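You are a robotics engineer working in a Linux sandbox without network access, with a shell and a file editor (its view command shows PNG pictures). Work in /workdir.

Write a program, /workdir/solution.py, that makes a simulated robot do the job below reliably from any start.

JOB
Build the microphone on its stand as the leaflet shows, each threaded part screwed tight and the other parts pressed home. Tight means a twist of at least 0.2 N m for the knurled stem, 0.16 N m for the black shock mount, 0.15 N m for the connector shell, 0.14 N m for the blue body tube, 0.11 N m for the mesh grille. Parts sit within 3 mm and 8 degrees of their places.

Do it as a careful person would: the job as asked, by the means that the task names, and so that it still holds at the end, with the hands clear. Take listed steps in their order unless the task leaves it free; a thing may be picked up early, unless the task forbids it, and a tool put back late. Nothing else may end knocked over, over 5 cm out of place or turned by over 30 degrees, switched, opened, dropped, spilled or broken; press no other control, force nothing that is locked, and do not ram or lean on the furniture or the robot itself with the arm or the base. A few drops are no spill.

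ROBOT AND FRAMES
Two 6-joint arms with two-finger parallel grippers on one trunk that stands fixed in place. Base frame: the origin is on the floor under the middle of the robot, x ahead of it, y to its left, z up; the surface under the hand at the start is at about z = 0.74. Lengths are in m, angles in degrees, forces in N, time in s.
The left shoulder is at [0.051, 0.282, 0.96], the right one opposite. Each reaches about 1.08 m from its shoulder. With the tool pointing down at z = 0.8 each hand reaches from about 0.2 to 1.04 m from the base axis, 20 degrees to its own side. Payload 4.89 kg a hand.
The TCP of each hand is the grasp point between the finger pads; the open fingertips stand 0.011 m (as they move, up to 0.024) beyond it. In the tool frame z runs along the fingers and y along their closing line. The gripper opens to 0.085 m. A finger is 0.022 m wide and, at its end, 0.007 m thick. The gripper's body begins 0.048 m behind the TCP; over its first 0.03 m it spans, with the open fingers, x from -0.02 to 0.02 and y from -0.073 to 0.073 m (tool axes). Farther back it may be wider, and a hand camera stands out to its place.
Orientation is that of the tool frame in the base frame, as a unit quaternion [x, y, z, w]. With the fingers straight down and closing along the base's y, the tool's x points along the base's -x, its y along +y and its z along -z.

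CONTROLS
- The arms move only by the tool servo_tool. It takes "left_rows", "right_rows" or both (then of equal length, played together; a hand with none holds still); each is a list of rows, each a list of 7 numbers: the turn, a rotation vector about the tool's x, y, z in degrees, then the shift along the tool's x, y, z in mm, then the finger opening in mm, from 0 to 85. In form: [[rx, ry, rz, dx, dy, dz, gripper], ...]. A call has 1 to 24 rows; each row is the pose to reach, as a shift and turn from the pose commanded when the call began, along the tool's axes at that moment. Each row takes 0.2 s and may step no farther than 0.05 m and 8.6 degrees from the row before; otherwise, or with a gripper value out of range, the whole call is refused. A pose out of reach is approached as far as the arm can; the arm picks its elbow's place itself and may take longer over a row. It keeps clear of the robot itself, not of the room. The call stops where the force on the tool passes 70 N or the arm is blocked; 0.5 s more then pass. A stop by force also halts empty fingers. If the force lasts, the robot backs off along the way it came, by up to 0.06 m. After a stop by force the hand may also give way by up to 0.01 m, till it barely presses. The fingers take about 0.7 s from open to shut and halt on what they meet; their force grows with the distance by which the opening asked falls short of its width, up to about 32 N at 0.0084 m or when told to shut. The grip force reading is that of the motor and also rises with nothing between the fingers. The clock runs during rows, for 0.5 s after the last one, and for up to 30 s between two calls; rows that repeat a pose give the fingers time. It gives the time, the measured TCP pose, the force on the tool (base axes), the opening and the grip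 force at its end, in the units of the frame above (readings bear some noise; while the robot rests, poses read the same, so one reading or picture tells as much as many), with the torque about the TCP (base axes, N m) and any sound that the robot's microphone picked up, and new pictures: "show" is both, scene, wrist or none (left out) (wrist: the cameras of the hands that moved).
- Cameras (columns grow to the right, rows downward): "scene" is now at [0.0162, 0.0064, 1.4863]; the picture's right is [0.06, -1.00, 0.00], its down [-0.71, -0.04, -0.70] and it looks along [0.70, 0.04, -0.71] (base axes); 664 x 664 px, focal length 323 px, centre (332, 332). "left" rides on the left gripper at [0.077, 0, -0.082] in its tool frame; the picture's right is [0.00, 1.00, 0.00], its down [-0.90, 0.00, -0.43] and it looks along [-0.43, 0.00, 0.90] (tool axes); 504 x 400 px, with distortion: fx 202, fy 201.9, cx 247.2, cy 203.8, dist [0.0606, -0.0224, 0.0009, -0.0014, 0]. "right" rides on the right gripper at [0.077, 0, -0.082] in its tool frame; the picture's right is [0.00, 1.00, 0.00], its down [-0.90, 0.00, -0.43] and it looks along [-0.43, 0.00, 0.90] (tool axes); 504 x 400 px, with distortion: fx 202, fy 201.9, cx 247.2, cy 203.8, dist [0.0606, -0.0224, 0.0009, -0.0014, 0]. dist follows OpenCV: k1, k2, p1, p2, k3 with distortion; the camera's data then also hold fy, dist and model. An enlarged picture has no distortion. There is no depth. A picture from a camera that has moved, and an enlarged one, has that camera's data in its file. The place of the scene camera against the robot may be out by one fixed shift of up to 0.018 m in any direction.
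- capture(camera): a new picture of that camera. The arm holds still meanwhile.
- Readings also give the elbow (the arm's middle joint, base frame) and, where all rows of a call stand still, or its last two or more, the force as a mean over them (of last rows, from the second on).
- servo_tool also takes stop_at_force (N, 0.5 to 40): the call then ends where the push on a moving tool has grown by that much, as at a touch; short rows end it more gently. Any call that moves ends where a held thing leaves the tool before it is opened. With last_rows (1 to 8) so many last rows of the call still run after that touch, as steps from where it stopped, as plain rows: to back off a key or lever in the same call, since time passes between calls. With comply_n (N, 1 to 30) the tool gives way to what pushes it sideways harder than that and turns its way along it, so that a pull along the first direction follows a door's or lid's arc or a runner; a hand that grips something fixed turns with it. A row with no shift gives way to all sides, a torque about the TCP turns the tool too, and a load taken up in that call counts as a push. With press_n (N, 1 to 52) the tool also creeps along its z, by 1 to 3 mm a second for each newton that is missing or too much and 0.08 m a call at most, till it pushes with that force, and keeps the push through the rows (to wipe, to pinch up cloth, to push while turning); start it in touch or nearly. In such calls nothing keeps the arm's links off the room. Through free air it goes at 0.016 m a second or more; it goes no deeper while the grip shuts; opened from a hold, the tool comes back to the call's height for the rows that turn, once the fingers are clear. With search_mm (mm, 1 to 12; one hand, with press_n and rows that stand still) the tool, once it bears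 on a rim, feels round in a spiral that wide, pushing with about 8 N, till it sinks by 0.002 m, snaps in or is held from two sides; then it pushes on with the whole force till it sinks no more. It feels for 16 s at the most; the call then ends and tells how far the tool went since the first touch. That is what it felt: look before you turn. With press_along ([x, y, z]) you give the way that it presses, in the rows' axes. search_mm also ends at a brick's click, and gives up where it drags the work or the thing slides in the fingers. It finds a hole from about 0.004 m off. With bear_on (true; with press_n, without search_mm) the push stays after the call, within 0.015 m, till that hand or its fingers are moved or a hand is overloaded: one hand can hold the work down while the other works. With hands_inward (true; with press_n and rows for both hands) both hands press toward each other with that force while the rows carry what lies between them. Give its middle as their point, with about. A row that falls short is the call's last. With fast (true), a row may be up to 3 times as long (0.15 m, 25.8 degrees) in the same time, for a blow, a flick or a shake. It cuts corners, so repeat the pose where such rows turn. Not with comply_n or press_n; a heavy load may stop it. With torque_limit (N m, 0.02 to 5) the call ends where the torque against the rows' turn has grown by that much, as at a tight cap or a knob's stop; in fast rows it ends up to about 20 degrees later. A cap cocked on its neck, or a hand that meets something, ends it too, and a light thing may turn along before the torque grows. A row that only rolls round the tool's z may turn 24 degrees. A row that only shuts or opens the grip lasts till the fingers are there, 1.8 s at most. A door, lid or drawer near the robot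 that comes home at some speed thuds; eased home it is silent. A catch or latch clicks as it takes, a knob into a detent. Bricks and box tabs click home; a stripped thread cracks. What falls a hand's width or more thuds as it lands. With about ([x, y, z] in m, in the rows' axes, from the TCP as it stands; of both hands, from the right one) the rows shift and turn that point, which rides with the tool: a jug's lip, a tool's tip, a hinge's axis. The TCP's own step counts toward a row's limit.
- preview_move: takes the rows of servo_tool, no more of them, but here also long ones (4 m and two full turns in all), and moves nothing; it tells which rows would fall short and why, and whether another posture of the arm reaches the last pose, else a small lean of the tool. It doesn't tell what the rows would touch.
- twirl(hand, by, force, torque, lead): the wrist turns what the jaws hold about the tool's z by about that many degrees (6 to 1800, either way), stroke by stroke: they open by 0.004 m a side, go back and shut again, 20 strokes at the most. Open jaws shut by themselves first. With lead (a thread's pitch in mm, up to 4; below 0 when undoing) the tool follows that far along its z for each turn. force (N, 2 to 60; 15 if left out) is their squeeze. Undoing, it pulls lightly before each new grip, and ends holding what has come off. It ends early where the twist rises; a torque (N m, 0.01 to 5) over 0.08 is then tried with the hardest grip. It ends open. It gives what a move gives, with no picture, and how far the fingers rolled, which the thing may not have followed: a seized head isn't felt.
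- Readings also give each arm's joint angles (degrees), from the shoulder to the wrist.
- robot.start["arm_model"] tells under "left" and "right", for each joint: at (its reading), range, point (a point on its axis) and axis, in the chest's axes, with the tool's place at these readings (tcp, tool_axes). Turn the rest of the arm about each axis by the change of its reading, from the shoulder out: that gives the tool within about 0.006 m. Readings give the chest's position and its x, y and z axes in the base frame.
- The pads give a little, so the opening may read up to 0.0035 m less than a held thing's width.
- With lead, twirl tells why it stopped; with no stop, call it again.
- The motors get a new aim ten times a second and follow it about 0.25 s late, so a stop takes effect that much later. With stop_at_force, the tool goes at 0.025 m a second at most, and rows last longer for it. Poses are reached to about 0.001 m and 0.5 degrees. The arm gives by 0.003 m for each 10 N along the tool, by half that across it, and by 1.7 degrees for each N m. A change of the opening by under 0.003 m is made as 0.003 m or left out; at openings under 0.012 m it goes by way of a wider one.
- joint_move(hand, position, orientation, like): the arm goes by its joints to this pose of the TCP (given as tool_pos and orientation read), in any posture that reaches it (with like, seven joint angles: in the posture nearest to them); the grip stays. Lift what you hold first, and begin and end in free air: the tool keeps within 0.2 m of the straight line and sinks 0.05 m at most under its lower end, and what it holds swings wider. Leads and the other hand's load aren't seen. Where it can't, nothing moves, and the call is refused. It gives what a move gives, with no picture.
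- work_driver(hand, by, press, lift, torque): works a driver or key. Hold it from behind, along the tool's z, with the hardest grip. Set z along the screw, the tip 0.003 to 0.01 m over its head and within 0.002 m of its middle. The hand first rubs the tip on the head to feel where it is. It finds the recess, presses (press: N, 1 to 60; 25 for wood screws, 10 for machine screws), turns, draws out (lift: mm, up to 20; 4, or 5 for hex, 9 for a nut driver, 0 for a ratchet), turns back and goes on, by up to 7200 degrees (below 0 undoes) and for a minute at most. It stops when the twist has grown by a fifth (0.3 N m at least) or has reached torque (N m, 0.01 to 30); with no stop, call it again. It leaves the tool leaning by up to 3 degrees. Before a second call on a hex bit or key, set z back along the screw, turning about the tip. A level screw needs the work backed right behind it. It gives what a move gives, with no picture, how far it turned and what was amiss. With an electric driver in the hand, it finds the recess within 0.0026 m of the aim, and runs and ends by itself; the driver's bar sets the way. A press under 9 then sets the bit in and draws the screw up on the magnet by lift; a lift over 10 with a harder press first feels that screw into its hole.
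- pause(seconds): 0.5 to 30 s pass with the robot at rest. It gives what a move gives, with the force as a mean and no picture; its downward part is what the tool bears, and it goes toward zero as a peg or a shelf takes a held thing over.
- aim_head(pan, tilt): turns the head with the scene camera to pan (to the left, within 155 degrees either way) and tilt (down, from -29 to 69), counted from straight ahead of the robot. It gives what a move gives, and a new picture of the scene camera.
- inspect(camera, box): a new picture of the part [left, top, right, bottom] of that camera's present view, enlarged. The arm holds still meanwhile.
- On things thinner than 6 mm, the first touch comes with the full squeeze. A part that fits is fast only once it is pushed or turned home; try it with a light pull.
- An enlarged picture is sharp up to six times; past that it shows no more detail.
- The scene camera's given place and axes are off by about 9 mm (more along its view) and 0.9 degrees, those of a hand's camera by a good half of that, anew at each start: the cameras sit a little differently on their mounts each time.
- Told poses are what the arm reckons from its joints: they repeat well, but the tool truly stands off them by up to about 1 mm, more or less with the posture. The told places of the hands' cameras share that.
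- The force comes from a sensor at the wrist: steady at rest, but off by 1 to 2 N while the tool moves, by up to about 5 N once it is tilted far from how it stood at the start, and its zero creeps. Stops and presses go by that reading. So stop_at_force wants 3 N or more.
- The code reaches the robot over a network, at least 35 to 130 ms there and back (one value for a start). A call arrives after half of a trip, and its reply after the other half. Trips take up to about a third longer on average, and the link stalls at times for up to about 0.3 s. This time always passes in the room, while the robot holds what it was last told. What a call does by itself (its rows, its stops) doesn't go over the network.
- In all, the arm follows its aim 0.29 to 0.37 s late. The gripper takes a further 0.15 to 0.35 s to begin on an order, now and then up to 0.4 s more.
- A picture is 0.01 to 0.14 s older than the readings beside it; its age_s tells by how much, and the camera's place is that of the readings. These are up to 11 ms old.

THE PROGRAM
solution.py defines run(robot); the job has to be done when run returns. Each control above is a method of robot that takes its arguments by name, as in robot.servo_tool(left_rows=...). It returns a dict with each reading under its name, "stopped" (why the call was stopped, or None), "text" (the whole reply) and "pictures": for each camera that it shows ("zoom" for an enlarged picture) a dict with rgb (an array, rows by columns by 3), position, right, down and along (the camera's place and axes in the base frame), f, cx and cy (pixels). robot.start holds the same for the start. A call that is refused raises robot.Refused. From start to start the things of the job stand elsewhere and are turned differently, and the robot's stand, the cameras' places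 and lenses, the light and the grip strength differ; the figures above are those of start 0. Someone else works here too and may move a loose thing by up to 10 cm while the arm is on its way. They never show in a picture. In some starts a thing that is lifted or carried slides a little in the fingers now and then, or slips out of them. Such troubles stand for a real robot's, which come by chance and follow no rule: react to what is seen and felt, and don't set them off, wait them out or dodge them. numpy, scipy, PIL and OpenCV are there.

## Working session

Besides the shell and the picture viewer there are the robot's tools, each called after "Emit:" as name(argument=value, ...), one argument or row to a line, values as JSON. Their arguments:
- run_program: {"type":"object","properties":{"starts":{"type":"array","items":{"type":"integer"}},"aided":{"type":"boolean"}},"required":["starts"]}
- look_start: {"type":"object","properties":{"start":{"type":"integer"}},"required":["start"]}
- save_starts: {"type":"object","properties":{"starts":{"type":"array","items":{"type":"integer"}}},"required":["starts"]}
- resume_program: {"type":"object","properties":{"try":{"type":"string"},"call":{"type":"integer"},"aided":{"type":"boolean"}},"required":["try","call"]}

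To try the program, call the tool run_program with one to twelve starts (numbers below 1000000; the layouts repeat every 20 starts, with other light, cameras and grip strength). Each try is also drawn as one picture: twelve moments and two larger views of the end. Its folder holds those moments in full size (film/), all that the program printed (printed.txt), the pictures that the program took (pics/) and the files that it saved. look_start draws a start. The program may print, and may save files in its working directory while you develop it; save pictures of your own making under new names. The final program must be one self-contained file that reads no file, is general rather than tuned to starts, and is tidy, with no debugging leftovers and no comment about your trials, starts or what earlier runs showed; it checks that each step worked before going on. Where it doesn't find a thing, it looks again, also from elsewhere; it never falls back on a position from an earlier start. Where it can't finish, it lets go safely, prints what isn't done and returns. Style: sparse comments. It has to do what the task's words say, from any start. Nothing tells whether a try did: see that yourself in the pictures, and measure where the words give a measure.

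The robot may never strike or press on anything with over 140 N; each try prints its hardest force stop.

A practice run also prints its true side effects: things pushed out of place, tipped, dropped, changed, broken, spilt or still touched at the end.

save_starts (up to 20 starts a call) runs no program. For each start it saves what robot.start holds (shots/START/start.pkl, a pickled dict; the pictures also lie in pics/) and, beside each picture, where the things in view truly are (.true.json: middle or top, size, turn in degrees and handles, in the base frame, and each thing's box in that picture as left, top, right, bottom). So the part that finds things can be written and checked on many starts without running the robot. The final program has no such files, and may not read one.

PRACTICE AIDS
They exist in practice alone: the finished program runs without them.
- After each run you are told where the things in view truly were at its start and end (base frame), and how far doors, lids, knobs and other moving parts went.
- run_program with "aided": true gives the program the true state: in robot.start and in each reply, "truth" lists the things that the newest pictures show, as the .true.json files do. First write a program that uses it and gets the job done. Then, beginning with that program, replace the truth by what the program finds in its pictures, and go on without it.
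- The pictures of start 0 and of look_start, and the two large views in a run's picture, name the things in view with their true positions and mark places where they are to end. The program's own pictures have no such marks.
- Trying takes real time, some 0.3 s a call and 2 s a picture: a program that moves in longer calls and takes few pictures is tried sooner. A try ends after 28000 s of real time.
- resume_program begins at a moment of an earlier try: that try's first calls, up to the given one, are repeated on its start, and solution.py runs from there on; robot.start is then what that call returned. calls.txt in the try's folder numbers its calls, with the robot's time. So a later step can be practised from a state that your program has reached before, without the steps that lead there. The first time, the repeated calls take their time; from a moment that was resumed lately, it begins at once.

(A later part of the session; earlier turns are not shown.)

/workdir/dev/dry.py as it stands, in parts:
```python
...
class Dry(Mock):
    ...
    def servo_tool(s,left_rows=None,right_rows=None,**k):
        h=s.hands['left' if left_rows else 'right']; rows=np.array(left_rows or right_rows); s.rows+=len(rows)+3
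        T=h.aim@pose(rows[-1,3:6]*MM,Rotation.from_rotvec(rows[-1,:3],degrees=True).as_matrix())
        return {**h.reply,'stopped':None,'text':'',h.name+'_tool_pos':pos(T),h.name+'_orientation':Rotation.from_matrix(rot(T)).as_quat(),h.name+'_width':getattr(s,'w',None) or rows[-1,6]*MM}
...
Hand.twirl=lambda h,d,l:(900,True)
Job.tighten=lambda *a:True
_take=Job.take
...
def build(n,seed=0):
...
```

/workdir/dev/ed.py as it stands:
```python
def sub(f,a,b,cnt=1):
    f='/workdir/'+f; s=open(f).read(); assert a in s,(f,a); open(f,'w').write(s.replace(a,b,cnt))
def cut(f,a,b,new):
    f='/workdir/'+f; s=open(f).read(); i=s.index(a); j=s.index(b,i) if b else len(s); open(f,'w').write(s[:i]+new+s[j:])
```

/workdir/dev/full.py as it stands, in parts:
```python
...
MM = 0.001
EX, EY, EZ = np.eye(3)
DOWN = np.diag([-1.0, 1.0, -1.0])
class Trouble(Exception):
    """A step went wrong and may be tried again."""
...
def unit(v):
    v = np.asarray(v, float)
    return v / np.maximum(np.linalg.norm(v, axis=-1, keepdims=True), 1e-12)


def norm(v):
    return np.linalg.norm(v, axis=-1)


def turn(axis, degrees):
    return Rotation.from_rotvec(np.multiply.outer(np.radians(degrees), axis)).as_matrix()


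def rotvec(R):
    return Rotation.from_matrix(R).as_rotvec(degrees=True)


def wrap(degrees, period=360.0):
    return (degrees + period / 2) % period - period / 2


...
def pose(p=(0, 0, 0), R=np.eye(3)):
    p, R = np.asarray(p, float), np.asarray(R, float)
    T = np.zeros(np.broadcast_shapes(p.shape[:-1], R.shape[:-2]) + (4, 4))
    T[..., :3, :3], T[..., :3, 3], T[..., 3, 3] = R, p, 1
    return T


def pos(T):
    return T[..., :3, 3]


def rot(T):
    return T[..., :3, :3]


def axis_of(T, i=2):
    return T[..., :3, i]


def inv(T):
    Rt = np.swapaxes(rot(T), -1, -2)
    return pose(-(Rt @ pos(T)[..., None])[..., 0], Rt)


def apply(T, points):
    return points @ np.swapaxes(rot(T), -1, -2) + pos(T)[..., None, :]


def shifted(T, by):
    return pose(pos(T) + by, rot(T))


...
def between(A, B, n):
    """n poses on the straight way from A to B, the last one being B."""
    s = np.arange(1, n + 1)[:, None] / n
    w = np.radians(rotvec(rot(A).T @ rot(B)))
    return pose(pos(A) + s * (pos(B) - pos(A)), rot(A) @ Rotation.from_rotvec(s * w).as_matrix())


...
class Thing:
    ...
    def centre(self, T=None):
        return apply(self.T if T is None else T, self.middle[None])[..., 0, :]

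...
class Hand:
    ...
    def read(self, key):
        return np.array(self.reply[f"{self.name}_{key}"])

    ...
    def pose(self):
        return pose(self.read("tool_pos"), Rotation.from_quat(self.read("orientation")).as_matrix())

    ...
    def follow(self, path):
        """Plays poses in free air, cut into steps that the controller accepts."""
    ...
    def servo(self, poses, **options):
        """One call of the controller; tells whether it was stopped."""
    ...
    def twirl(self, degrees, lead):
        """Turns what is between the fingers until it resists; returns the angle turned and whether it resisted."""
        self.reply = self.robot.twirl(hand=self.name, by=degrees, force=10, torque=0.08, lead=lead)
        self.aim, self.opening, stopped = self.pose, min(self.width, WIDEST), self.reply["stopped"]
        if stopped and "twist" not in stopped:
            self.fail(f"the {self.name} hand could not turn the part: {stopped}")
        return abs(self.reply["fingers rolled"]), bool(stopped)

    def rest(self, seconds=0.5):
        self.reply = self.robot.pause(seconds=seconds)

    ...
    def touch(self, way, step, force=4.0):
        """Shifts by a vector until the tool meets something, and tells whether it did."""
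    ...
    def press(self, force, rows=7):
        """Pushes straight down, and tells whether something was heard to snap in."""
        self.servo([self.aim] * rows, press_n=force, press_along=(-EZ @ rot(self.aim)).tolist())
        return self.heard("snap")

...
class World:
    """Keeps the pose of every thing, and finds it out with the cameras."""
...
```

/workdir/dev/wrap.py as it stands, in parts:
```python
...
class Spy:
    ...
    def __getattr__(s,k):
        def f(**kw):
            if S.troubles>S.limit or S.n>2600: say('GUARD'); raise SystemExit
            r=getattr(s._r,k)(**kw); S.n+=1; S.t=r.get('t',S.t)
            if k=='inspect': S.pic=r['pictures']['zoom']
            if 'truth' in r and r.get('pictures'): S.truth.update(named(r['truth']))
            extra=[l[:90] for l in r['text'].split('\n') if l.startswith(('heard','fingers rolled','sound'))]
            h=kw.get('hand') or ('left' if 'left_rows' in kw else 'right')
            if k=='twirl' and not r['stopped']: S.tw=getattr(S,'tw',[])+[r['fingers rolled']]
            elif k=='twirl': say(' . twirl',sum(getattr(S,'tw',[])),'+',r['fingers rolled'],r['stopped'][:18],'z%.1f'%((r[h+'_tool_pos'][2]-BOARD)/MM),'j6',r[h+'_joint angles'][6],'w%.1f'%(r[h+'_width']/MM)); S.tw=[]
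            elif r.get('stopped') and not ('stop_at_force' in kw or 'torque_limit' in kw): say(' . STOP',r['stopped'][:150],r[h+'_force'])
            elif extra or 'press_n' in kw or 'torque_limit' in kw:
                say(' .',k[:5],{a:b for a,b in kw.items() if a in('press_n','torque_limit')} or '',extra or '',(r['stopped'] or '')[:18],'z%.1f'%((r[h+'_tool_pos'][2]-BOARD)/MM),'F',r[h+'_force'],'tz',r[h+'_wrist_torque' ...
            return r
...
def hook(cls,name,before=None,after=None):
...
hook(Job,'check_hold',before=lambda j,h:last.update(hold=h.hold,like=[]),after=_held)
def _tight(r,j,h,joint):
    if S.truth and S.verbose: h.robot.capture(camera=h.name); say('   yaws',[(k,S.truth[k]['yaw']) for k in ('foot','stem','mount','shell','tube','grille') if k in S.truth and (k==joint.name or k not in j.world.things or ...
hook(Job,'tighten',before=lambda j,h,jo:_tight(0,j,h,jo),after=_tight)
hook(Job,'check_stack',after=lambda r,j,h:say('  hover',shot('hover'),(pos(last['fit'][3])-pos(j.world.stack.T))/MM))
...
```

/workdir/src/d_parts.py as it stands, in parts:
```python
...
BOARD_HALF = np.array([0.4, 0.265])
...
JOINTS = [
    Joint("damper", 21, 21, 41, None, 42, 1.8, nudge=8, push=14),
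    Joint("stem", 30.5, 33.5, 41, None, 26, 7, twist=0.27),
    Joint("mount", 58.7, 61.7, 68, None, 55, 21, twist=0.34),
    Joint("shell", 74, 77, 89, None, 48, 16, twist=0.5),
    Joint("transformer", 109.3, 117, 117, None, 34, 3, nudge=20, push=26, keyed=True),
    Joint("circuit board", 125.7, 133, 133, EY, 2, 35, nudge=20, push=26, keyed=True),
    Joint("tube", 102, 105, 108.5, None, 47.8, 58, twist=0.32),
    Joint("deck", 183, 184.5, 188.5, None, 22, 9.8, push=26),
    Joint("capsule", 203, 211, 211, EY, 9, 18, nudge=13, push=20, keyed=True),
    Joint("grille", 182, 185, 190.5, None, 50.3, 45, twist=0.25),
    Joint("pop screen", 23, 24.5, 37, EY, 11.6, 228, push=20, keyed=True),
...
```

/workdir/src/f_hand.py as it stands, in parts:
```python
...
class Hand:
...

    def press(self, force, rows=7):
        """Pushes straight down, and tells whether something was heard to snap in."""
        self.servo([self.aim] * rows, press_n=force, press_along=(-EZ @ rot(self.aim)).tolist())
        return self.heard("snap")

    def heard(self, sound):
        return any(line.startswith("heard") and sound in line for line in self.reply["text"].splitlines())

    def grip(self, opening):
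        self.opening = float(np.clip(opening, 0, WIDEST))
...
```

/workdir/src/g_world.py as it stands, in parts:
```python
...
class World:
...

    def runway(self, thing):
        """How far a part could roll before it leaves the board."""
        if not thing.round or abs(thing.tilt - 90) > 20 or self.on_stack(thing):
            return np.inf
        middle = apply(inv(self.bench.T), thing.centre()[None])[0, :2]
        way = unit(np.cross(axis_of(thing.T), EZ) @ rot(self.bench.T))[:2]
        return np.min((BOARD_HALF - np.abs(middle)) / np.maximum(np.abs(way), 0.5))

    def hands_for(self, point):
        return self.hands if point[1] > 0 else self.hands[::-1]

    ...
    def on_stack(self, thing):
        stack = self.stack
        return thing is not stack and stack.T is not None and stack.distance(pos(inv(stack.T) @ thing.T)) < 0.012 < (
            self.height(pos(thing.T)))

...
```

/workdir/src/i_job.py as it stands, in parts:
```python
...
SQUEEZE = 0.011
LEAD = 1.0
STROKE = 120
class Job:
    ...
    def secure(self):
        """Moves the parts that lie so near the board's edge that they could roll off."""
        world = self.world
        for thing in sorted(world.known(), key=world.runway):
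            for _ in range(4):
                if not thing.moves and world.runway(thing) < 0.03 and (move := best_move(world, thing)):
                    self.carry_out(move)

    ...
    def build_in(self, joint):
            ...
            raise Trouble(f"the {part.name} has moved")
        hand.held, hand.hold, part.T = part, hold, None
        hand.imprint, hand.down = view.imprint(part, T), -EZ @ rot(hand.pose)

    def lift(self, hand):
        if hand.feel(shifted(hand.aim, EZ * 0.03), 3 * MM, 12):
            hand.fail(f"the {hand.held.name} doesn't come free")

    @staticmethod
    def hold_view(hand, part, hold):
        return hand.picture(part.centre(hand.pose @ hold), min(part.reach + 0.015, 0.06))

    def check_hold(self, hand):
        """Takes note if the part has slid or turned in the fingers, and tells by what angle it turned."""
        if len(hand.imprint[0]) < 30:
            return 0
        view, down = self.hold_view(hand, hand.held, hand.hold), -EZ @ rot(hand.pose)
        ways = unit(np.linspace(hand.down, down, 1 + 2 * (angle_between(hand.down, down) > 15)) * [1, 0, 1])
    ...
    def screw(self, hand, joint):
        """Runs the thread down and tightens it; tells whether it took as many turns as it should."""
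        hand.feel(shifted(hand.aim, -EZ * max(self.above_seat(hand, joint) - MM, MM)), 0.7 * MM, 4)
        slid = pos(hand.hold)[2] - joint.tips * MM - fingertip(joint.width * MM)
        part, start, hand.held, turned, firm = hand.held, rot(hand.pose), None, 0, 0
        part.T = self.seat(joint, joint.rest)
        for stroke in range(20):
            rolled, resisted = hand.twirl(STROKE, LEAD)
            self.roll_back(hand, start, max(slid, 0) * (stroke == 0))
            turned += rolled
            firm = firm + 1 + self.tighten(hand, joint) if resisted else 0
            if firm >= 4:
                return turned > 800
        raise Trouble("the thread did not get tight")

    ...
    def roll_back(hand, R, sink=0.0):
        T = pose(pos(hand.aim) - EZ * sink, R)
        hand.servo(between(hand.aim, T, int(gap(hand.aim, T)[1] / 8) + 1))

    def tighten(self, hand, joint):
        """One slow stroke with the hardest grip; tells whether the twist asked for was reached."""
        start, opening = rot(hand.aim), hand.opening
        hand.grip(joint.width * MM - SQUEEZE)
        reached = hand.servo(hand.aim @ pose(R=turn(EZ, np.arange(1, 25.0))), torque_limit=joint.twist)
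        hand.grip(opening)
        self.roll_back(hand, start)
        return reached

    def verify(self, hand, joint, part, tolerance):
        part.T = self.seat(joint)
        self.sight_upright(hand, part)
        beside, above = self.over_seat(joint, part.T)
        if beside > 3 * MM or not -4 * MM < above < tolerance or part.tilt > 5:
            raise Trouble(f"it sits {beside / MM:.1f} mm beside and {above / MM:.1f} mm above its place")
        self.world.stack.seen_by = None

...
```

```bash
cd /workdir; cat > solution.py <<'EOF'
import sys; sys.path.insert(0,'/workdir/dev')
from full import *
def run(robot):
    W=World(robot); h=W.hands[0]
    def log(k): print(k,'z %.1f aim %.1f'%(pos(h.pose)[2]*1000,pos(h.aim)[2]*1000),h.read('force'),h.reply['stopped'],[l for l in h.reply['text'].split('\n') if ':' not in l or 'press' in l or 'command' in l])
    h.opening=0.0
    h.follow([pose([.72,.13,.9],DOWN),pose([.72,.13,.785],DOWN)]); log('go')
    h.touch(-EZ*.02,MM); log('touch')
    h.press(20); log('press'); h.rest(); log('rest')
    h.press(26,10); log('press'); h.rest(1); log('rest')
    h.servo([h.aim]*2); log('still')
    h.servo(between(h.aim,shifted(h.aim,EZ*.045),6)); log('up'); h.rest(); log('rest')
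EOF
```

```text
(no output)
```

Emit:
run_program(
  starts=[18],
  aided=true,
)

```text
start 18: the program ran to its end; ended at 15 s after 9 calls; force stops 0; side effects: none; picture: runs/046_start18/film.png
truly, at the start (base frame, m): heavy round stand foot middle [0.584, -0.002, 0.772], turned -90.0 degrees; red rubber damper middle [0.401, -0.035, 0.757], turned 9.0 degrees; knurled stem middle [0.562, 0.279, 0.765], turned -149.0 degrees; black shock mount middle [0.478, 0.254, 0.767], turned -167.0 degrees; connector shell middle [0.496, 0.352, 0.774], turned 5.0 degrees; copper output transformer middle [0.61, 0.348, 0.764], turned 25.0 degrees; green circuit board middle [0.425, -0.35, 0.757], turned -72.0 degrees; blue body tube middle [0.578, -0.161, 0.776], turned 96.0 degrees; cream capsule deck middle [0.719, -0.333, 0.766], turned -37.0 degrees; gold microphone capsule middle [0.58, -0.308, 0.758], turned 107.0 degrees; mesh grille middle [0.632, -0.365, 0.777], turned -175.0 degrees; pop screen middle [0.467, -0.301, 0.878], turned -90.0 degrees; microphone work board middle [0.659, -0.002, 0.754], turned -90.0 degrees; microphone leaflet middle [0.82, -0.003, 0.885], turned -90.0 degrees
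truly, at the end (base frame, m): heavy round stand foot middle [0.584, -0.002, 0.772], turned -90.0 degrees; red rubber damper middle [0.402, -0.035, 0.757], turned 9.0 degrees; knurled stem middle [0.561, 0.281, 0.765], turned 121.0 degrees; black shock mount middle [0.478, 0.254, 0.767], turned -167.0 degrees; connector shell middle [0.496, 0.352, 0.774], turned 5.0 degrees; copper output transformer middle [0.61, 0.348, 0.764], turned 25.0 degrees; green circuit board middle [0.425, -0.35, 0.757], turned -72.0 degrees; blue body tube middle [0.575, -0.161, 0.776], turned -177.0 degrees; cream capsule deck middle [0.719, -0.334, 0.766], turned -37.0 degrees; gold microphone capsule middle [0.58, -0.308, 0.758], turned 107.0 degrees; mesh grille middle [0.632, -0.362, 0.777], turned 99.0 degrees; pop screen middle [0.467, -0.301, 0.878], turned -90.0 degrees; microphone work board middle [0.659, -0.002, 0.754], turned -90.0 degrees; microphone leaflet middle [0.825, -0.005, 0.885], turned -91.0 degrees
go z 787.0 aim 785.0 [-5.2  0.9  5.2] None []
touch z 786.0 aim 786.0 [-0.5  0.  -0.2] stopped in row 4 (left hand): the force on the tool changed by as much as was asked; the commanded pose now lies on the row's line, as far along as the tool got ["stopped in row 4 (left hand): the force on the tool changed by as much as was asked; the commanded pose now lies on the row's line, as far along as the tool got"]
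press z 776.0 aim 776.0 [-6.2  2.  20.1] None []
rest z 776.0 aim 776.0 [-6.4  2.1 20. ] None []
press z 776.0 aim 776.0 [-8.   2.7 26.6] None []
rest z 776.0 aim 776.0 [-7.9  2.5 26.4] None []
still z 776.0 aim 776.0 [-8.2  2.6 26.4] None []
up z 808.8 aim 821.0 [-0.5  0.9 -0.7] None []
rest z 808.6 aim 821.0 [-0.3  0.9 -0.7] None []
```

```bash
cd /workdir; cat > solution.py <<'EOF'
import numpy as np
def run(robot):
    def yaw(k=''):
        r=robot.capture(camera='left'); print(k,'t%.0f'%r['t'],[(t['name'][-6:],t['yaw'],t['centre'][2]) for t in r['truth'] if 'stem' in t['name'] or 'damper' in t['name']])
    def go(rows,**k): return robot.servo_tool(left_rows=rows,**k)
    def grip(w): return go([[0,0,0,0,0,0,w]])
    def ramp(n,step,w=15):
        out=[]
        for i in range(n):
            r=go([[0,0,step,0,0,0,w]]*3); out.append('%.1f:%.2f'%(r['left_joint angles'][6],r['left_wrist_torque'][2]))
        print(' '.join(out),'F',r['left_force'],r['left_finger_force'])
    go([[0,0,-8*i,0,0,0,39] for i in range(1,11)])
    yaw('start'); robot.pause(seconds=20); yaw('wait')
    grip(15); yaw('gripped'); ramp(12,2); yaw('ramp'); ramp(8,2); yaw('ramp')
    grip(39); yaw('open')
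    for s in (2,5,10,30,30): robot.pause(seconds=s); yaw('wait')
    grip(15); yaw('gripped'); ramp(8,1); yaw('ramp'); ramp(8,2); yaw('ramp'); grip(39); yaw('open'); robot.pause(seconds=30); yaw('wait')
    r=robot.twirl(hand='left',by=120,force=10,torque=.08,lead=1.0); print(r['stopped'],r['fingers rolled']); yaw('twirl')
    robot.pause(seconds=30); yaw('wait')
    grip(15); ramp(10,-1.5); yaw('back')
EOF
```

```text
(no output)
```

Emit:
resume_program(
  try="045_start18",
  call=230,
  aided=true,
)

```text
start 18: the program crashed; ended at 520 s after 2 calls; force stops 0; side effects: none; picture: runs/047_start18/film.png
truly, at the start (base frame, m): heavy round stand foot middle [0.584, -0.002, 0.772], turned -90.0 degrees; red rubber damper middle [0.401, -0.035, 0.757], turned 9.0 degrees; knurled stem middle [0.562, 0.279, 0.765], turned -149.0 degrees; black shock mount middle [0.478, 0.254, 0.767], turned -167.0 degrees; connector shell middle [0.496, 0.352, 0.774], turned 5.0 degrees; copper output transformer middle [0.61, 0.348, 0.764], turned 25.0 degrees; green circuit board middle [0.425, -0.35, 0.757], turned -72.0 degrees; blue body tube middle [0.578, -0.161, 0.776], turned 96.0 degrees; cream capsule deck middle [0.719, -0.333, 0.766], turned -37.0 degrees; gold microphone capsule middle [0.58, -0.308, 0.758], turned 107.0 degrees; mesh grille middle [0.632, -0.365, 0.777], turned -175.0 degrees; pop screen middle [0.467, -0.301, 0.878], turned -90.0 degrees; microphone work board middle [0.659, -0.002, 0.754], turned -90.0 degrees; microphone leaflet middle [0.82, -0.003, 0.885], turned -90.0 degrees
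truly, at the end (base frame, m): heavy round stand foot middle [0.584, -0.002, 0.772], turned -90.0 degrees; red rubber damper middle [0.584, -0.002, 0.777], turned -21.0 degrees; knurled stem middle [0.584, -0.002, 0.801], turned 104.0 degrees; black shock mount middle [0.478, 0.254, 0.767], turned -167.0 degrees; connector shell middle [0.496, 0.352, 0.774], turned 5.0 degrees; copper output transformer middle [0.61, 0.348, 0.764], turned 25.0 degrees; green circuit board middle [0.425, -0.35, 0.757], turned -72.0 degrees; blue body tube middle [0.582, -0.16, 0.776], turned 3.0 degrees; cream capsule deck middle [0.719, -0.333, 0.766], turned -37.0 degrees; gold microphone capsule middle [0.58, -0.308, 0.758], turned 107.0 degrees; mesh grille middle [0.632, -0.362, 0.777], turned 99.0 degrees; pop screen middle [0.467, -0.301, 0.878], turned -90.0 degrees; microphone work board middle [0.659, -0.002, 0.754], turned -90.0 degrees; microphone leaflet middle [0.82, -0.003, 0.885], turned -90.0 degrees
Traceback (most recent call last):
  File "solution.py", line 13, in run
    yaw('start'); robot.pause(seconds=20); yaw('wait')
    ~~~^^^^^^^^^
  File "solution.py", line 4, in yaw
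    r=robot.capture(camera='left'); print(k,'t%.0f'%r['t'],[(t['name'][-6:],t['yaw'],t['centre'][2]) for t in r['truth'] if 'stem' in t['name'] or 'damper' in t['name']])
                                                    ~^^^^^
KeyError: 't'
```

```bash
cd /workdir; sed -i "s/'t%.0f'%r\['t'\],//" solution.py
```

```text
(no output)
```

Emit:
resume_program(
  try="045_start18",
  call=230,
  aided=true,
)

```text
start 18: the program ran to its end; ended at 763 s after 80 calls; force stops 0; side effects: studio mic stem is still touched; picture: runs/048_start18/film.png
truly, at the start (base frame, m): heavy round stand foot middle [0.584, -0.002, 0.772], turned -90.0 degrees; red rubber damper middle [0.401, -0.035, 0.757], turned 9.0 degrees; knurled stem middle [0.562, 0.279, 0.765], turned -149.0 degrees; black shock mount middle [0.478, 0.254, 0.767], turned -167.0 degrees; connector shell middle [0.496, 0.352, 0.774], turned 5.0 degrees; copper output transformer middle [0.61, 0.348, 0.764], turned 25.0 degrees; green circuit board middle [0.425, -0.35, 0.757], turned -72.0 degrees; blue body tube middle [0.578, -0.161, 0.776], turned 96.0 degrees; cream capsule deck middle [0.719, -0.333, 0.766], turned -37.0 degrees; gold microphone capsule middle [0.58, -0.308, 0.758], turned 107.0 degrees; mesh grille middle [0.632, -0.365, 0.777], turned -175.0 degrees; pop screen middle [0.467, -0.301, 0.878], turned -90.0 degrees; microphone work board middle [0.659, -0.002, 0.754], turned -90.0 degrees; microphone leaflet middle [0.82, -0.003, 0.885], turned -90.0 degrees
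truly, at the end (base frame, m): heavy round stand foot middle [0.584, -0.002, 0.772], turned -90.0 degrees; red rubber damper middle [0.584, -0.002, 0.777], turned -21.0 degrees; knurled stem middle [0.584, -0.002, 0.801], turned 81.0 degrees; black shock mount middle [0.478, 0.254, 0.767], turned -167.0 degrees; connector shell middle [0.496, 0.352, 0.774], turned 5.0 degrees; copper output transformer middle [0.61, 0.348, 0.764], turned 25.0 degrees; green circuit board middle [0.424, -0.35, 0.757], turned -72.0 degrees; blue body tube middle [0.582, -0.16, 0.776], turned 3.0 degrees; cream capsule deck middle [0.719, -0.333, 0.766], turned -37.0 degrees; gold microphone capsule middle [0.58, -0.308, 0.758], turned 108.0 degrees; mesh grille middle [0.632, -0.362, 0.777], turned 99.0 degrees; pop screen middle [0.467, -0.301, 0.878], turned -90.0 degrees; microphone work board middle [0.659, -0.002, 0.754], turned -90.0 degrees; microphone leaflet middle [0.82, -0.003, 0.885], turned -90.0 degrees
start [('damper', -21.0, 0.777), ('d stem', 104.0, 0.801)]
wait [('damper', -21.0, 0.777), ('d stem', 104.0, 0.801)]
gripped [('damper', -21.0, 0.777), ('d stem', 104.0, 0.801)]
-72.8:0.05 -74.7:0.10 -76.6:0.09 -78.4:0.12 -80.4:0.16 -82.5:0.18 -84.3:0.17 -86.4:0.20 -88.4:0.21 -90.2:0.17 -92.3:0.23 -94.6:0.24 F [-1.0, 0.0, -0.5] 36.9
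ramp [('damper', -21.0, 0.777), ('d stem', 86.0, 0.801)]
-96.2:0.21 -98.4:0.30 -100.1:0.29 -102.2:0.32 -104.2:0.34 -106.4:0.33 -108.3:0.29 -110.4:0.25 F [0.7, -0.7, -0.9] 37.2
ramp [('damper', -21.0, 0.777), ('d stem', 82.0, 0.801)]
open [('damper', -21.0, 0.777), ('d stem', 82.0, 0.801)]
wait [('damper', -21.0, 0.777), ('d stem', 82.0, 0.801)]
wait [('damper', -21.0, 0.777), ('d stem', 82.0, 0.801)]
wait [('damper', -21.0, 0.777), ('d stem', 82.0, 0.801)]
wait [('damper', -21.0, 0.777), ('d stem', 82.0, 0.801)]
wait [('damper', -21.0, 0.777), ('d stem', 82.0, 0.801)]
gripped [('damper', -21.0, 0.777), ('d stem', 82.0, 0.801)]
-111.4:0.30 -112.4:0.28 -113.6:0.20 -114.2:0.26 -115.4:0.20 -116.3:0.15 -117.7:0.21 -118.4:0.21 F [0.3, -0.1, -0.3] 38.0
ramp [('damper', -21.0, 0.777), ('d stem', 81.0, 0.801)]
-120.4:0.11 -122.7:0.15 -124.6:0.10 -126.8:0.10 -128.7:0.08 -130.6:0.17 -132.4:0.16 -134.4:0.23 F [-1.4, -0.2, 1.0] 35.8
ramp [('damper', -21.0, 0.777), ('d stem', 80.0, 0.801)]
open [('damper', -21.0, 0.777), ('d stem', 80.0, 0.801)]
wait [('damper', -21.0, 0.777), ('d stem', 80.0, 0.801)]
the twist at the wrist rose to the torque asked for 0.0
twirl [('damper', -21.0, 0.777), ('d stem', 80.0, 0.801)]
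wait [('damper', -21.0, 0.777), ('d stem', 80.0, 0.801)]
-74.4:-0.21 -72.6:-0.20 -71.3:-0.18 -69.8:-0.17 -68.2:-0.16 -66.8:-0.15 -65.0:-0.10 -63.6:-0.05 -62.1:-0.02 -60.7:-0.06 F [-1.4, 0.4, 0.9] 37.3
back [('damper', -21.0, 0.777), ('d stem', 81.0, 0.801)]
```

```bash
cd /workdir; python - <<'EOF'
s=open('solution.py').read()
s=s[:s.index("    yaw('start')")]+'''    yaw('start')
    def tight(lim):
        grip(15); r=go([[0,0,i,0,0,0,15] for i in range(1,25)],torque_limit=lim); print(lim,(r['stopped'] or '')[:20],r['left_wrist_torque'][2],end=' '); yaw('held')
        grip(39); yaw('open'); robot.pause(seconds=20); yaw('wait')
    tight(.2); tight(.27)
    r=robot.twirl(hand='left',by=120,force=10,torque=.08,lead=1.0); print(r['stopped'],r['fingers rolled']); yaw('twirl')
    robot.pause(seconds=20); yaw('wait')
    tight(.27);
    grip(15); yaw('grip'); grip(39); yaw('open')
    tight(.35); tight(.35); tight(.35); tight(.45)
'''
open('solution.py','w').write(s)
EOF
```

```text
(no output)
```

Emit:
resume_program(
  try="045_start18",
  call=230,
  aided=true,
)

```text
start 18: the program ran to its end; ended at 737 s after 59 calls; force stops 0; side effects: none; picture: runs/049_start18/film.png
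truly, at the start (base frame, m): heavy round stand foot middle [0.584, -0.002, 0.772], turned -90.0 degrees; red rubber damper middle [0.401, -0.035, 0.757], turned 9.0 degrees; knurled stem middle [0.562, 0.279, 0.765], turned -149.0 degrees; black shock mount middle [0.478, 0.254, 0.767], turned -167.0 degrees; connector shell middle [0.496, 0.352, 0.774], turned 5.0 degrees; copper output transformer middle [0.61, 0.348, 0.764], turned 25.0 degrees; green circuit board middle [0.425, -0.35, 0.757], turned -72.0 degrees; blue body tube middle [0.578, -0.161, 0.776], turned 96.0 degrees; cream capsule deck middle [0.719, -0.333, 0.766], turned -37.0 degrees; gold microphone capsule middle [0.58, -0.308, 0.758], turned 107.0 degrees; mesh grille middle [0.632, -0.365, 0.777], turned -175.0 degrees; pop screen middle [0.467, -0.301, 0.878], turned -90.0 degrees; microphone work board middle [0.659, -0.002, 0.754], turned -90.0 degrees; microphone leaflet middle [0.82, -0.003, 0.885], turned -90.0 degrees
truly, at the end (base frame, m): heavy round stand foot middle [0.584, -0.002, 0.772], turned -90.0 degrees; red rubber damper middle [0.584, -0.002, 0.777], turned -21.0 degrees; knurled stem middle [0.584, -0.002, 0.801], turned 83.0 degrees; black shock mount middle [0.478, 0.254, 0.767], turned -167.0 degrees; connector shell middle [0.496, 0.352, 0.774], turned 5.0 degrees; copper output transformer middle [0.61, 0.348, 0.764], turned 25.0 degrees; green circuit board middle [0.424, -0.35, 0.757], turned -72.0 degrees; blue body tube middle [0.582, -0.16, 0.776], turned 3.0 degrees; cream capsule deck middle [0.719, -0.333, 0.766], turned -37.0 degrees; gold microphone capsule middle [0.58, -0.308, 0.758], turned 108.0 degrees; mesh grille middle [0.632, -0.362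, 0.777], turned 99.0 degrees; pop screen middle [0.467, -0.301, 0.878], turned -90.0 degrees; microphone work board middle [0.659, -0.002, 0.754], turned -90.0 degrees; microphone leaflet middle [0.82, -0.003, 0.885], turned -90.0 degrees
start [('damper', -21.0, 0.777), ('d stem', 104.0, 0.801)]
0.2 stopped in row 14 (l -0.11 held [('damper', -21.0, 0.777), ('d stem', 91.0, 0.801)]
open [('damper', -21.0, 0.777), ('d stem', 91.0, 0.801)]
wait [('damper', -21.0, 0.777), ('d stem', 91.0, 0.801)]
0.27 stopped in row 4 (le -0.09 held [('damper', -21.0, 0.777), ('d stem', 89.0, 0.801)]
open [('damper', -21.0, 0.777), ('d stem', 89.0, 0.801)]
wait [('damper', -21.0, 0.777), ('d stem', 89.0, 0.801)]
the twist at the wrist rose to the torque asked for 0.0
twirl [('damper', -21.0, 0.777), ('d stem', 93.0, 0.801)]
wait [('damper', -21.0, 0.777), ('d stem', 93.0, 0.801)]
0.27 stopped in row 6 (le -0.2 held [('damper', -21.0, 0.777), ('d stem', 89.0, 0.801)]
open [('damper', -21.0, 0.777), ('d stem', 89.0, 0.801)]
wait [('damper', -21.0, 0.777), ('d stem', 89.0, 0.801)]
grip [('damper', -21.0, 0.777), ('d stem', 89.0, 0.801)]
open [('damper', -21.0, 0.777), ('d stem', 89.0, 0.801)]
0.35 stopped in row 11 (l -0.19 held [('damper', -21.0, 0.777), ('d stem', 85.0, 0.801)]
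open [('damper', -21.0, 0.777), ('d stem', 85.0, 0.801)]
wait [('damper', -21.0, 0.777), ('d stem', 85.0, 0.801)]
0.35 stopped in row 4 (le -0.03 held [('damper', -21.0, 0.777), ('d stem', 84.0, 0.801)]
open [('damper', -21.0, 0.777), ('d stem', 84.0, 0.801)]
wait [('damper', -21.0, 0.777), ('d stem', 84.0, 0.801)]
0.35 stopped in row 3 (le -0.11 held [('damper', -21.0, 0.777), ('d stem', 84.0, 0.801)]
open [('damper', -21.0, 0.777), ('d stem', 84.0, 0.801)]
wait [('damper', -21.0, 0.777), ('d stem', 84.0, 0.801)]
0.45 stopped in row 8 (le -0.13 held [('damper', -21.0, 0.777), ('d stem', 83.0, 0.801)]
open [('damper', -21.0, 0.777), ('d stem', 83.0, 0.801)]
wait [('damper', -21.0, 0.777), ('d stem', 83.0, 0.801)]
```

```bash
cd /workdir/dev; python - <<'EOF'
from ed import *
cut('src/f_hand.py','    def press(self','    def heard(','''    def press(self, force, rows=7):
        """Pushes straight down and eases off again; tells whether something was heard to snap in."""
        snapped = False
        for push, count in ((force, rows), (2, 6)):
            self.servo([self.aim] * count, press_n=push, press_along=(-EZ @ rot(self.aim)).tolist())
            snapped |= self.heard("snap")
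        return snapped

''')
cut('src/i_job.py','        for stroke in range(20):','    @staticmethod\n    def roll_back','''        for stroke in range(7):
            rolled, resisted = hand.twirl(STROKE, LEAD)
            self.roll_back(hand, start, max(slid, 0) * (stroke == 0))
            turned += rolled
            if resisted:
                break
        for _ in range(20):
            # A quick stroke springs back from the thread's end, so the last strokes are slow ones.
            slow = resisted
            rolled, resisted = self.stroke(hand, joint, *((1, joint.twist) if slow else (4, 0.16)))
            turned += rolled
            firm = firm + (1 + slow) * resisted if slow or resisted else 0
            if slow and firm >= 4:
                return turned > 800
        raise Trouble("the thread did not get tight")

''')
cut('src/i_job.py','    def tighten(','    def verify(','''    def stroke(self, hand, joint, step, torque):
        """Turns with the hardest grip; returns the angle turned and whether the torque was reached."""
        start, opening = rot(hand.aim), hand.opening
        hand.grip(joint.width * MM - SQUEEZE)
        reached = hand.servo(hand.aim @ pose(R=turn(EZ, np.arange(1, 25.0) * step)), torque_limit=torque)
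        rolled = norm(rotvec(start.T @ rot(hand.aim)))
        hand.grip(opening)
        self.roll_back(hand, start)
        return rolled, reached

''')
sub('src/d_parts.py','twist=0.27','twist=0.42'); sub('src/d_parts.py','twist=0.34','twist=0.45'); sub('src/d_parts.py','twist=0.32','twist=0.36'); sub('src/d_parts.py','twist=0.25','twist=0.3')
cut('src/g_world.py','    def runway(','    def hands_for','''    def runway(self, thing):
        """How far a part could roll or creep before it tips over the board's edge."""
        if thing is self.stack or self.on_stack(thing):
            return np.inf
        inside = BOARD_HALF - np.abs(apply(inv(self.bench.T), thing.centre()[None])[0, :2])
        if not thing.round or abs(thing.tilt - 90) > 20:
            return inside[1] + 0.02
        return np.min(inside / np.maximum(np.abs(unit(np.cross(axis_of(thing.T), EZ) @ rot(self.bench.T))[:2]), 0.5))

''')
sub('src/i_job.py','that they could roll off','that they could fall')
sub('dev/wrap.py',"def _tight(r,j,h,joint):","def _tight(r,j,h,joint,*a):")
sub('dev/wrap.py',"hook(Job,'tighten',before=lambda j,h,jo:_tight(0,j,h,jo),after=_tight)","hook(Job,'stroke',after=_tight)")
sub('dev/dry.py',"Job.tighten=lambda *a:True","Job.stroke=lambda *a:(0,True)")
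sub('dev/wrap.py',"elif extra or 'press_n' in kw or","elif extra or kw.get('press_n',0)>2 or")
EOF
cd ..; python build.py; cd dev; (OMP_NUM_THREADS=1 python t_dbg.py 39 > /tmp/a.txt 2>&1 &); cat > /tmp/t25.py <<'EOF'
from dry import *
import dry; dry.out=[]
j=build(5,1)
try:
    for joint in JOINTS: j.secure(); j.build_in(joint)
except Trouble as e: print(e)
print(dry.out)
EOF
PYTHONPATH=. OMP_NUM_THREADS=1 python /tmp/t25.py; cut -c1-250 /tmp/a.txt
```

```text
Traceback (most recent call last):
  File "/tmp/t25.py", line 1, in <module>
    from dry import *
  File "/workdir/dev/dry.py", line 2, in <module>
    from mock import *
  File "/workdir/dev/mock.py", line 1, in <module>
    from vt import *
  File "/workdir/dev/vt.py", line 2, in <module>
    from full import *
  File "/workdir/dev/full.py", line 5, in <module>
    import cv2
ModuleNotFoundError: No module named 'cv2'
```

```bash
cd /workdir; cat > solution.py <<'EOF'
import sys; sys.path.insert(0,'/workdir/dev'); import wrap
def run(robot): wrap.run(robot,verbose=True)
EOF
cd dev; (PYTHONPATH=.:$PYTHONPATH OMP_NUM_THREADS=1 nice -n 19 python /tmp/t25.py > /tmp/b.txt 2>&1 &); (sleep 600; top -b -n 2 -d 30 | tail -40 | head -22 > /tmp/top.txt &) > /dev/null 2>&1 &
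```

```text
(no output)
```

Emit:
run_program(
  starts=[18,0,5,3],
  aided=true,
)

```text
start 18: the program ran to its end; ended at 2765 s after 1286 calls; force stops 0; side effects: none; picture: runs/050_start18/film.png
truly, at the start (base frame, m): heavy round stand foot middle [0.584, -0.002, 0.772], turned -90.0 degrees; red rubber damper middle [0.401, -0.035, 0.757], turned 9.0 degrees; knurled stem middle [0.562, 0.279, 0.765], turned -149.0 degrees; black shock mount middle [0.478, 0.254, 0.767], turned -167.0 degrees; connector shell middle [0.496, 0.352, 0.774], turned 5.0 degrees; copper output transformer middle [0.61, 0.348, 0.764], turned 25.0 degrees; green circuit board middle [0.425, -0.35, 0.757], turned -72.0 degrees; blue body tube middle [0.578, -0.161, 0.776], turned 96.0 degrees; cream capsule deck middle [0.719, -0.333, 0.766], turned -37.0 degrees; gold microphone capsule middle [0.58, -0.308, 0.758], turned 107.0 degrees; mesh grille middle [0.632, -0.365, 0.777], turned -175.0 degrees; pop screen middle [0.467, -0.301, 0.878], turned -90.0 degrees; microphone work board middle [0.659, -0.002, 0.754], turned -90.0 degrees; microphone leaflet middle [0.82, -0.003, 0.885], turned -90.0 degrees
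truly, at the end (base frame, m): heavy round stand foot middle [0.584, -0.002, 0.772], turned -90.0 degrees; red rubber damper middle [0.584, -0.002, 0.777], turned -5.0 degrees; knurled stem middle [0.584, -0.002, 0.801], turned 81.0 degrees; black shock mount middle [0.584, -0.002, 0.826], turned -156.0 degrees; connector shell middle [0.584, -0.002, 0.847], turned 3.0 degrees; blue body tube middle [0.584, -0.002, 0.897], turned -149.0 degrees; cream capsule deck middle [0.584, -0.002, 0.949], turned -8.0 degrees; gold microphone capsule middle [0.584, -0.002, 0.976], turned -91.0 degrees; mesh grille middle [0.584, -0.002, 0.969], turned -49.0 degrees; pop screen middle [0.467, -0.301, 0.878], turned -90.0 degrees; microphone work board middle [0.659, -0.002, 0.754], turned -90.0 degrees; microphone leaflet middle [0.82, -0.003, 0.885], turned -90.0 degrees
stem: the part has turned in the fingers
pop screen: the foot is not where it was
pop screen: the foot is not where it was
pop screen: the foot is not where it was
pop screen: the foot is not where it was
left: ['pop screen'] 1286 calls

start 0: the program ran to its end; ended at 2433 s after 1171 calls; force stops 0; side effects: studio mic capsule is still touched; picture: runs/050_start0/film.png
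truly, at the start (base frame, m): heavy round stand foot middle [0.625, 0.012, 0.772], turned -5.0 degrees; red rubber damper middle [0.658, 0.169, 0.757], turned -4.0 degrees; knurled stem middle [0.477, 0.186, 0.765], turned -162.0 degrees; black shock mount middle [0.491, 0.304, 0.767], turned -135.0 degrees; connector shell middle [0.609, 0.305, 0.774], turned 60.0 degrees; copper output transformer middle [0.721, 0.213, 0.764], turned -10.0 degrees; green circuit board middle [0.451, 0.027, 0.757], turned -91.0 degrees; blue body tube middle [0.461, -0.206, 0.776], turned 32.0 degrees; cream capsule deck middle [0.678, -0.317, 0.766], turned -129.0 degrees; gold microphone capsule middle [0.47, -0.3, 0.758], turned 160.0 degrees; mesh grille middle [0.546, -0.158, 0.777], turned 49.0 degrees; pop screen middle [0.521, -0.261, 0.878], turned -91.0 degrees; microphone work board middle [0.718, 0.035, 0.754], turned -91.0 degrees; microphone leaflet middle [0.88, 0.031, 0.885], turned -91.0 degrees
truly, at the end (base frame, m): heavy round stand foot middle [0.626, 0.012, 0.772], turned -5.0 degrees; red rubber damper middle [0.625, 0.012, 0.777], turned -9.0 degrees; black shock mount middle [0.626, 0.012, 0.826], turned 173.0 degrees; connector shell middle [0.626, 0.012, 0.847], turned 53.0 degrees; green circuit board middle [0.626, 0.011, 0.902], turned -5.0 degrees; blue body tube middle [0.626, 0.012, 0.897], turned 159.0 degrees; cream capsule deck middle [0.626, 0.012, 0.949], turned -150.0 degrees; gold microphone capsule middle [0.625, 0.014, 0.984], turned 175.0 degrees; mesh grille middle [0.543, -0.156, 0.777], turned 134.0 degrees; pop screen middle [0.521, -0.261, 0.878], turned -91.0 degrees; microphone work board middle [0.718, 0.035, 0.754],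 turned -91.0 degrees; microphone leaflet middle [0.88, 0.031, 0.885], turned -91.0 degrees
mount: the mount slipped out of the fingers
mount: the mount slipped out of the fingers
transformer: the transformer slipped out of the fingers
capsule: it sits 1.2 mm beside and -2.1 mm above its place
capsule: the part found no way in
left: ['capsule', 'grille', 'pop screen'] 1171 calls

start 5: the program ran to its end; ended at 2852 s after 1296 calls; force stops 0; side effects: none; picture: runs/050_start5/film.png
truly, at the start (base frame, m): heavy round stand foot middle [0.493, 0.03, 0.772], turned -92.0 degrees; red rubber damper middle [0.313, -0.053, 0.757], turned 176.0 degrees; knurled stem middle [0.498, 0.142, 0.765], turned -106.0 degrees; black shock mount middle [0.448, 0.38, 0.767], turned 16.0 degrees; connector shell middle [0.593, 0.261, 0.774], turned 148.0 degrees; copper output transformer middle [0.339, 0.042, 0.764], turned 67.0 degrees; green circuit board middle [0.48, -0.348, 0.757], turned -136.0 degrees; blue body tube middle [0.559, -0.282, 0.776], turned -13.0 degrees; cream capsule deck middle [0.321, -0.178, 0.766], turned -156.0 degrees; gold microphone capsule middle [0.487, -0.107, 0.758], turned 126.0 degrees; mesh grille middle [0.307, -0.258, 0.777], turned 117.0 degrees; pop screen middle [0.369, -0.267, 0.878], turned -92.0 degrees; microphone leaflet middle [0.729, 0.023, 0.885], turned -92.0 degrees; microphone work board middle [0.568, 0.028, 0.754], turned -92.0 degrees
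truly, at the end (base frame, m): heavy round stand foot middle [0.493, 0.03, 0.772], turned -92.0 degrees; red rubber damper middle [0.493, 0.03, 0.777], turned -157.0 degrees; knurled stem middle [0.493, 0.03, 0.801], turned 52.0 degrees; black shock mount middle [0.493, 0.03, 0.826], turned 7.0 degrees; connector shell middle [0.493, 0.03, 0.847], turned 93.0 degrees; blue body tube middle [0.493, 0.03, 0.897], turned 163.0 degrees; mesh grille middle [0.493, 0.03, 0.969], turned 18.0 degrees; pop screen middle [0.37, -0.267, 0.878], turned -92.0 degrees; microphone work board middle [0.568, 0.028, 0.754], turned -92.0 degrees; microphone leaflet middle [0.729, 0.023, 0.885], turned -92.0 degrees
stem: the stem is not where it was
capsule: it sits 2.8 mm beside and -2.2 mm above its place
capsule: it sits 3.8 mm beside and 1.3 mm above its place
capsule: it sits 3.3 mm beside and 0.2 mm above its place
pop screen: the foot is not where it was
left: ['pop screen'] 1296 calls

start 3: the program ran to its end; ended at 2793 s after 880 calls; force stops 0; side effects: studio mic circuit on the floor; picture: runs/050_start3/film.png
truly, at the start (base frame, m): heavy round stand foot middle [0.51, 0.07, 0.772], turned -9.0 degrees; red rubber damper middle [0.702, 0.1, 0.757], turned -114.0 degrees; knurled stem middle [0.484, 0.395, 0.765], turned -157.0 degrees; black shock mount middle [0.601, 0.417, 0.767], turned -14.0 degrees; connector shell middle [0.665, 0.251, 0.774], turned -80.0 degrees; copper output transformer middle [0.578, 0.214, 0.764], turned 18.0 degrees; green circuit board middle [0.428, -0.075, 0.75], turned 46.0 degrees; blue body tube middle [0.596, -0.235, 0.776], turned 116.0 degrees; cream capsule deck middle [0.642, -0.17, 0.766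], turned 164.0 degrees; gold microphone capsule middle [0.455, -0.171, 0.758], turned -5.0 degrees; mesh grille middle [0.733, -0.29, 0.777], turned 180.0 degrees; pop screen middle [0.513, -0.252, 0.878], turned -90.0 degrees; microphone work board middle [0.702, 0.049, 0.754], turned -90.0 degrees; microphone leaflet middle [0.864, 0.05, 0.885], turned -90.0 degrees
truly, at the end (base frame, m): heavy round stand foot middle [0.509, 0.07, 0.772], turned -10.0 degrees; red rubber damper middle [0.509, 0.07, 0.777], turned -138.0 degrees; knurled stem middle [0.509, 0.07, 0.801], turned 132.0 degrees; black shock mount middle [0.509, 0.07, 0.826], turned -73.0 degrees; connector shell middle [0.509, 0.07, 0.847], turned -106.0 degrees; copper output transformer middle [0.51, 0.07, 0.873], turned -10.0 degrees; green circuit board middle [0.393, -0.186, 0.005], turned 86.0 degrees; blue body tube middle [0.596, -0.235, 0.776], turned 116.0 degrees; cream capsule deck middle [0.642, -0.17, 0.766], turned 164.0 degrees; gold microphone capsule middle [0.455, -0.171, 0.758], turned -5.0 degrees; mesh grille middle [0.732, -0.29, 0.777], turned 180.0 degrees; pop screen middle [0.513, -0.252, 0.878], turned -90.0 degrees; microphone work board middle [0.702, 0.049, 0.754], turned -90.0 degrees; microphone leaflet middle [0.864, 0.049, 0.885], turned -90.0 degrees
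damper: the fingers did not get hold of the circuit board
circuit board: the circuit board is not where it was
circuit board: the circuit board is not where it was
circuit board: the circuit board is not where it was
circuit board: the circuit board is not where it was
left: ['circuit board', 'tube', 'deck', 'capsule', 'grille', 'pop screen'] 880 calls
```

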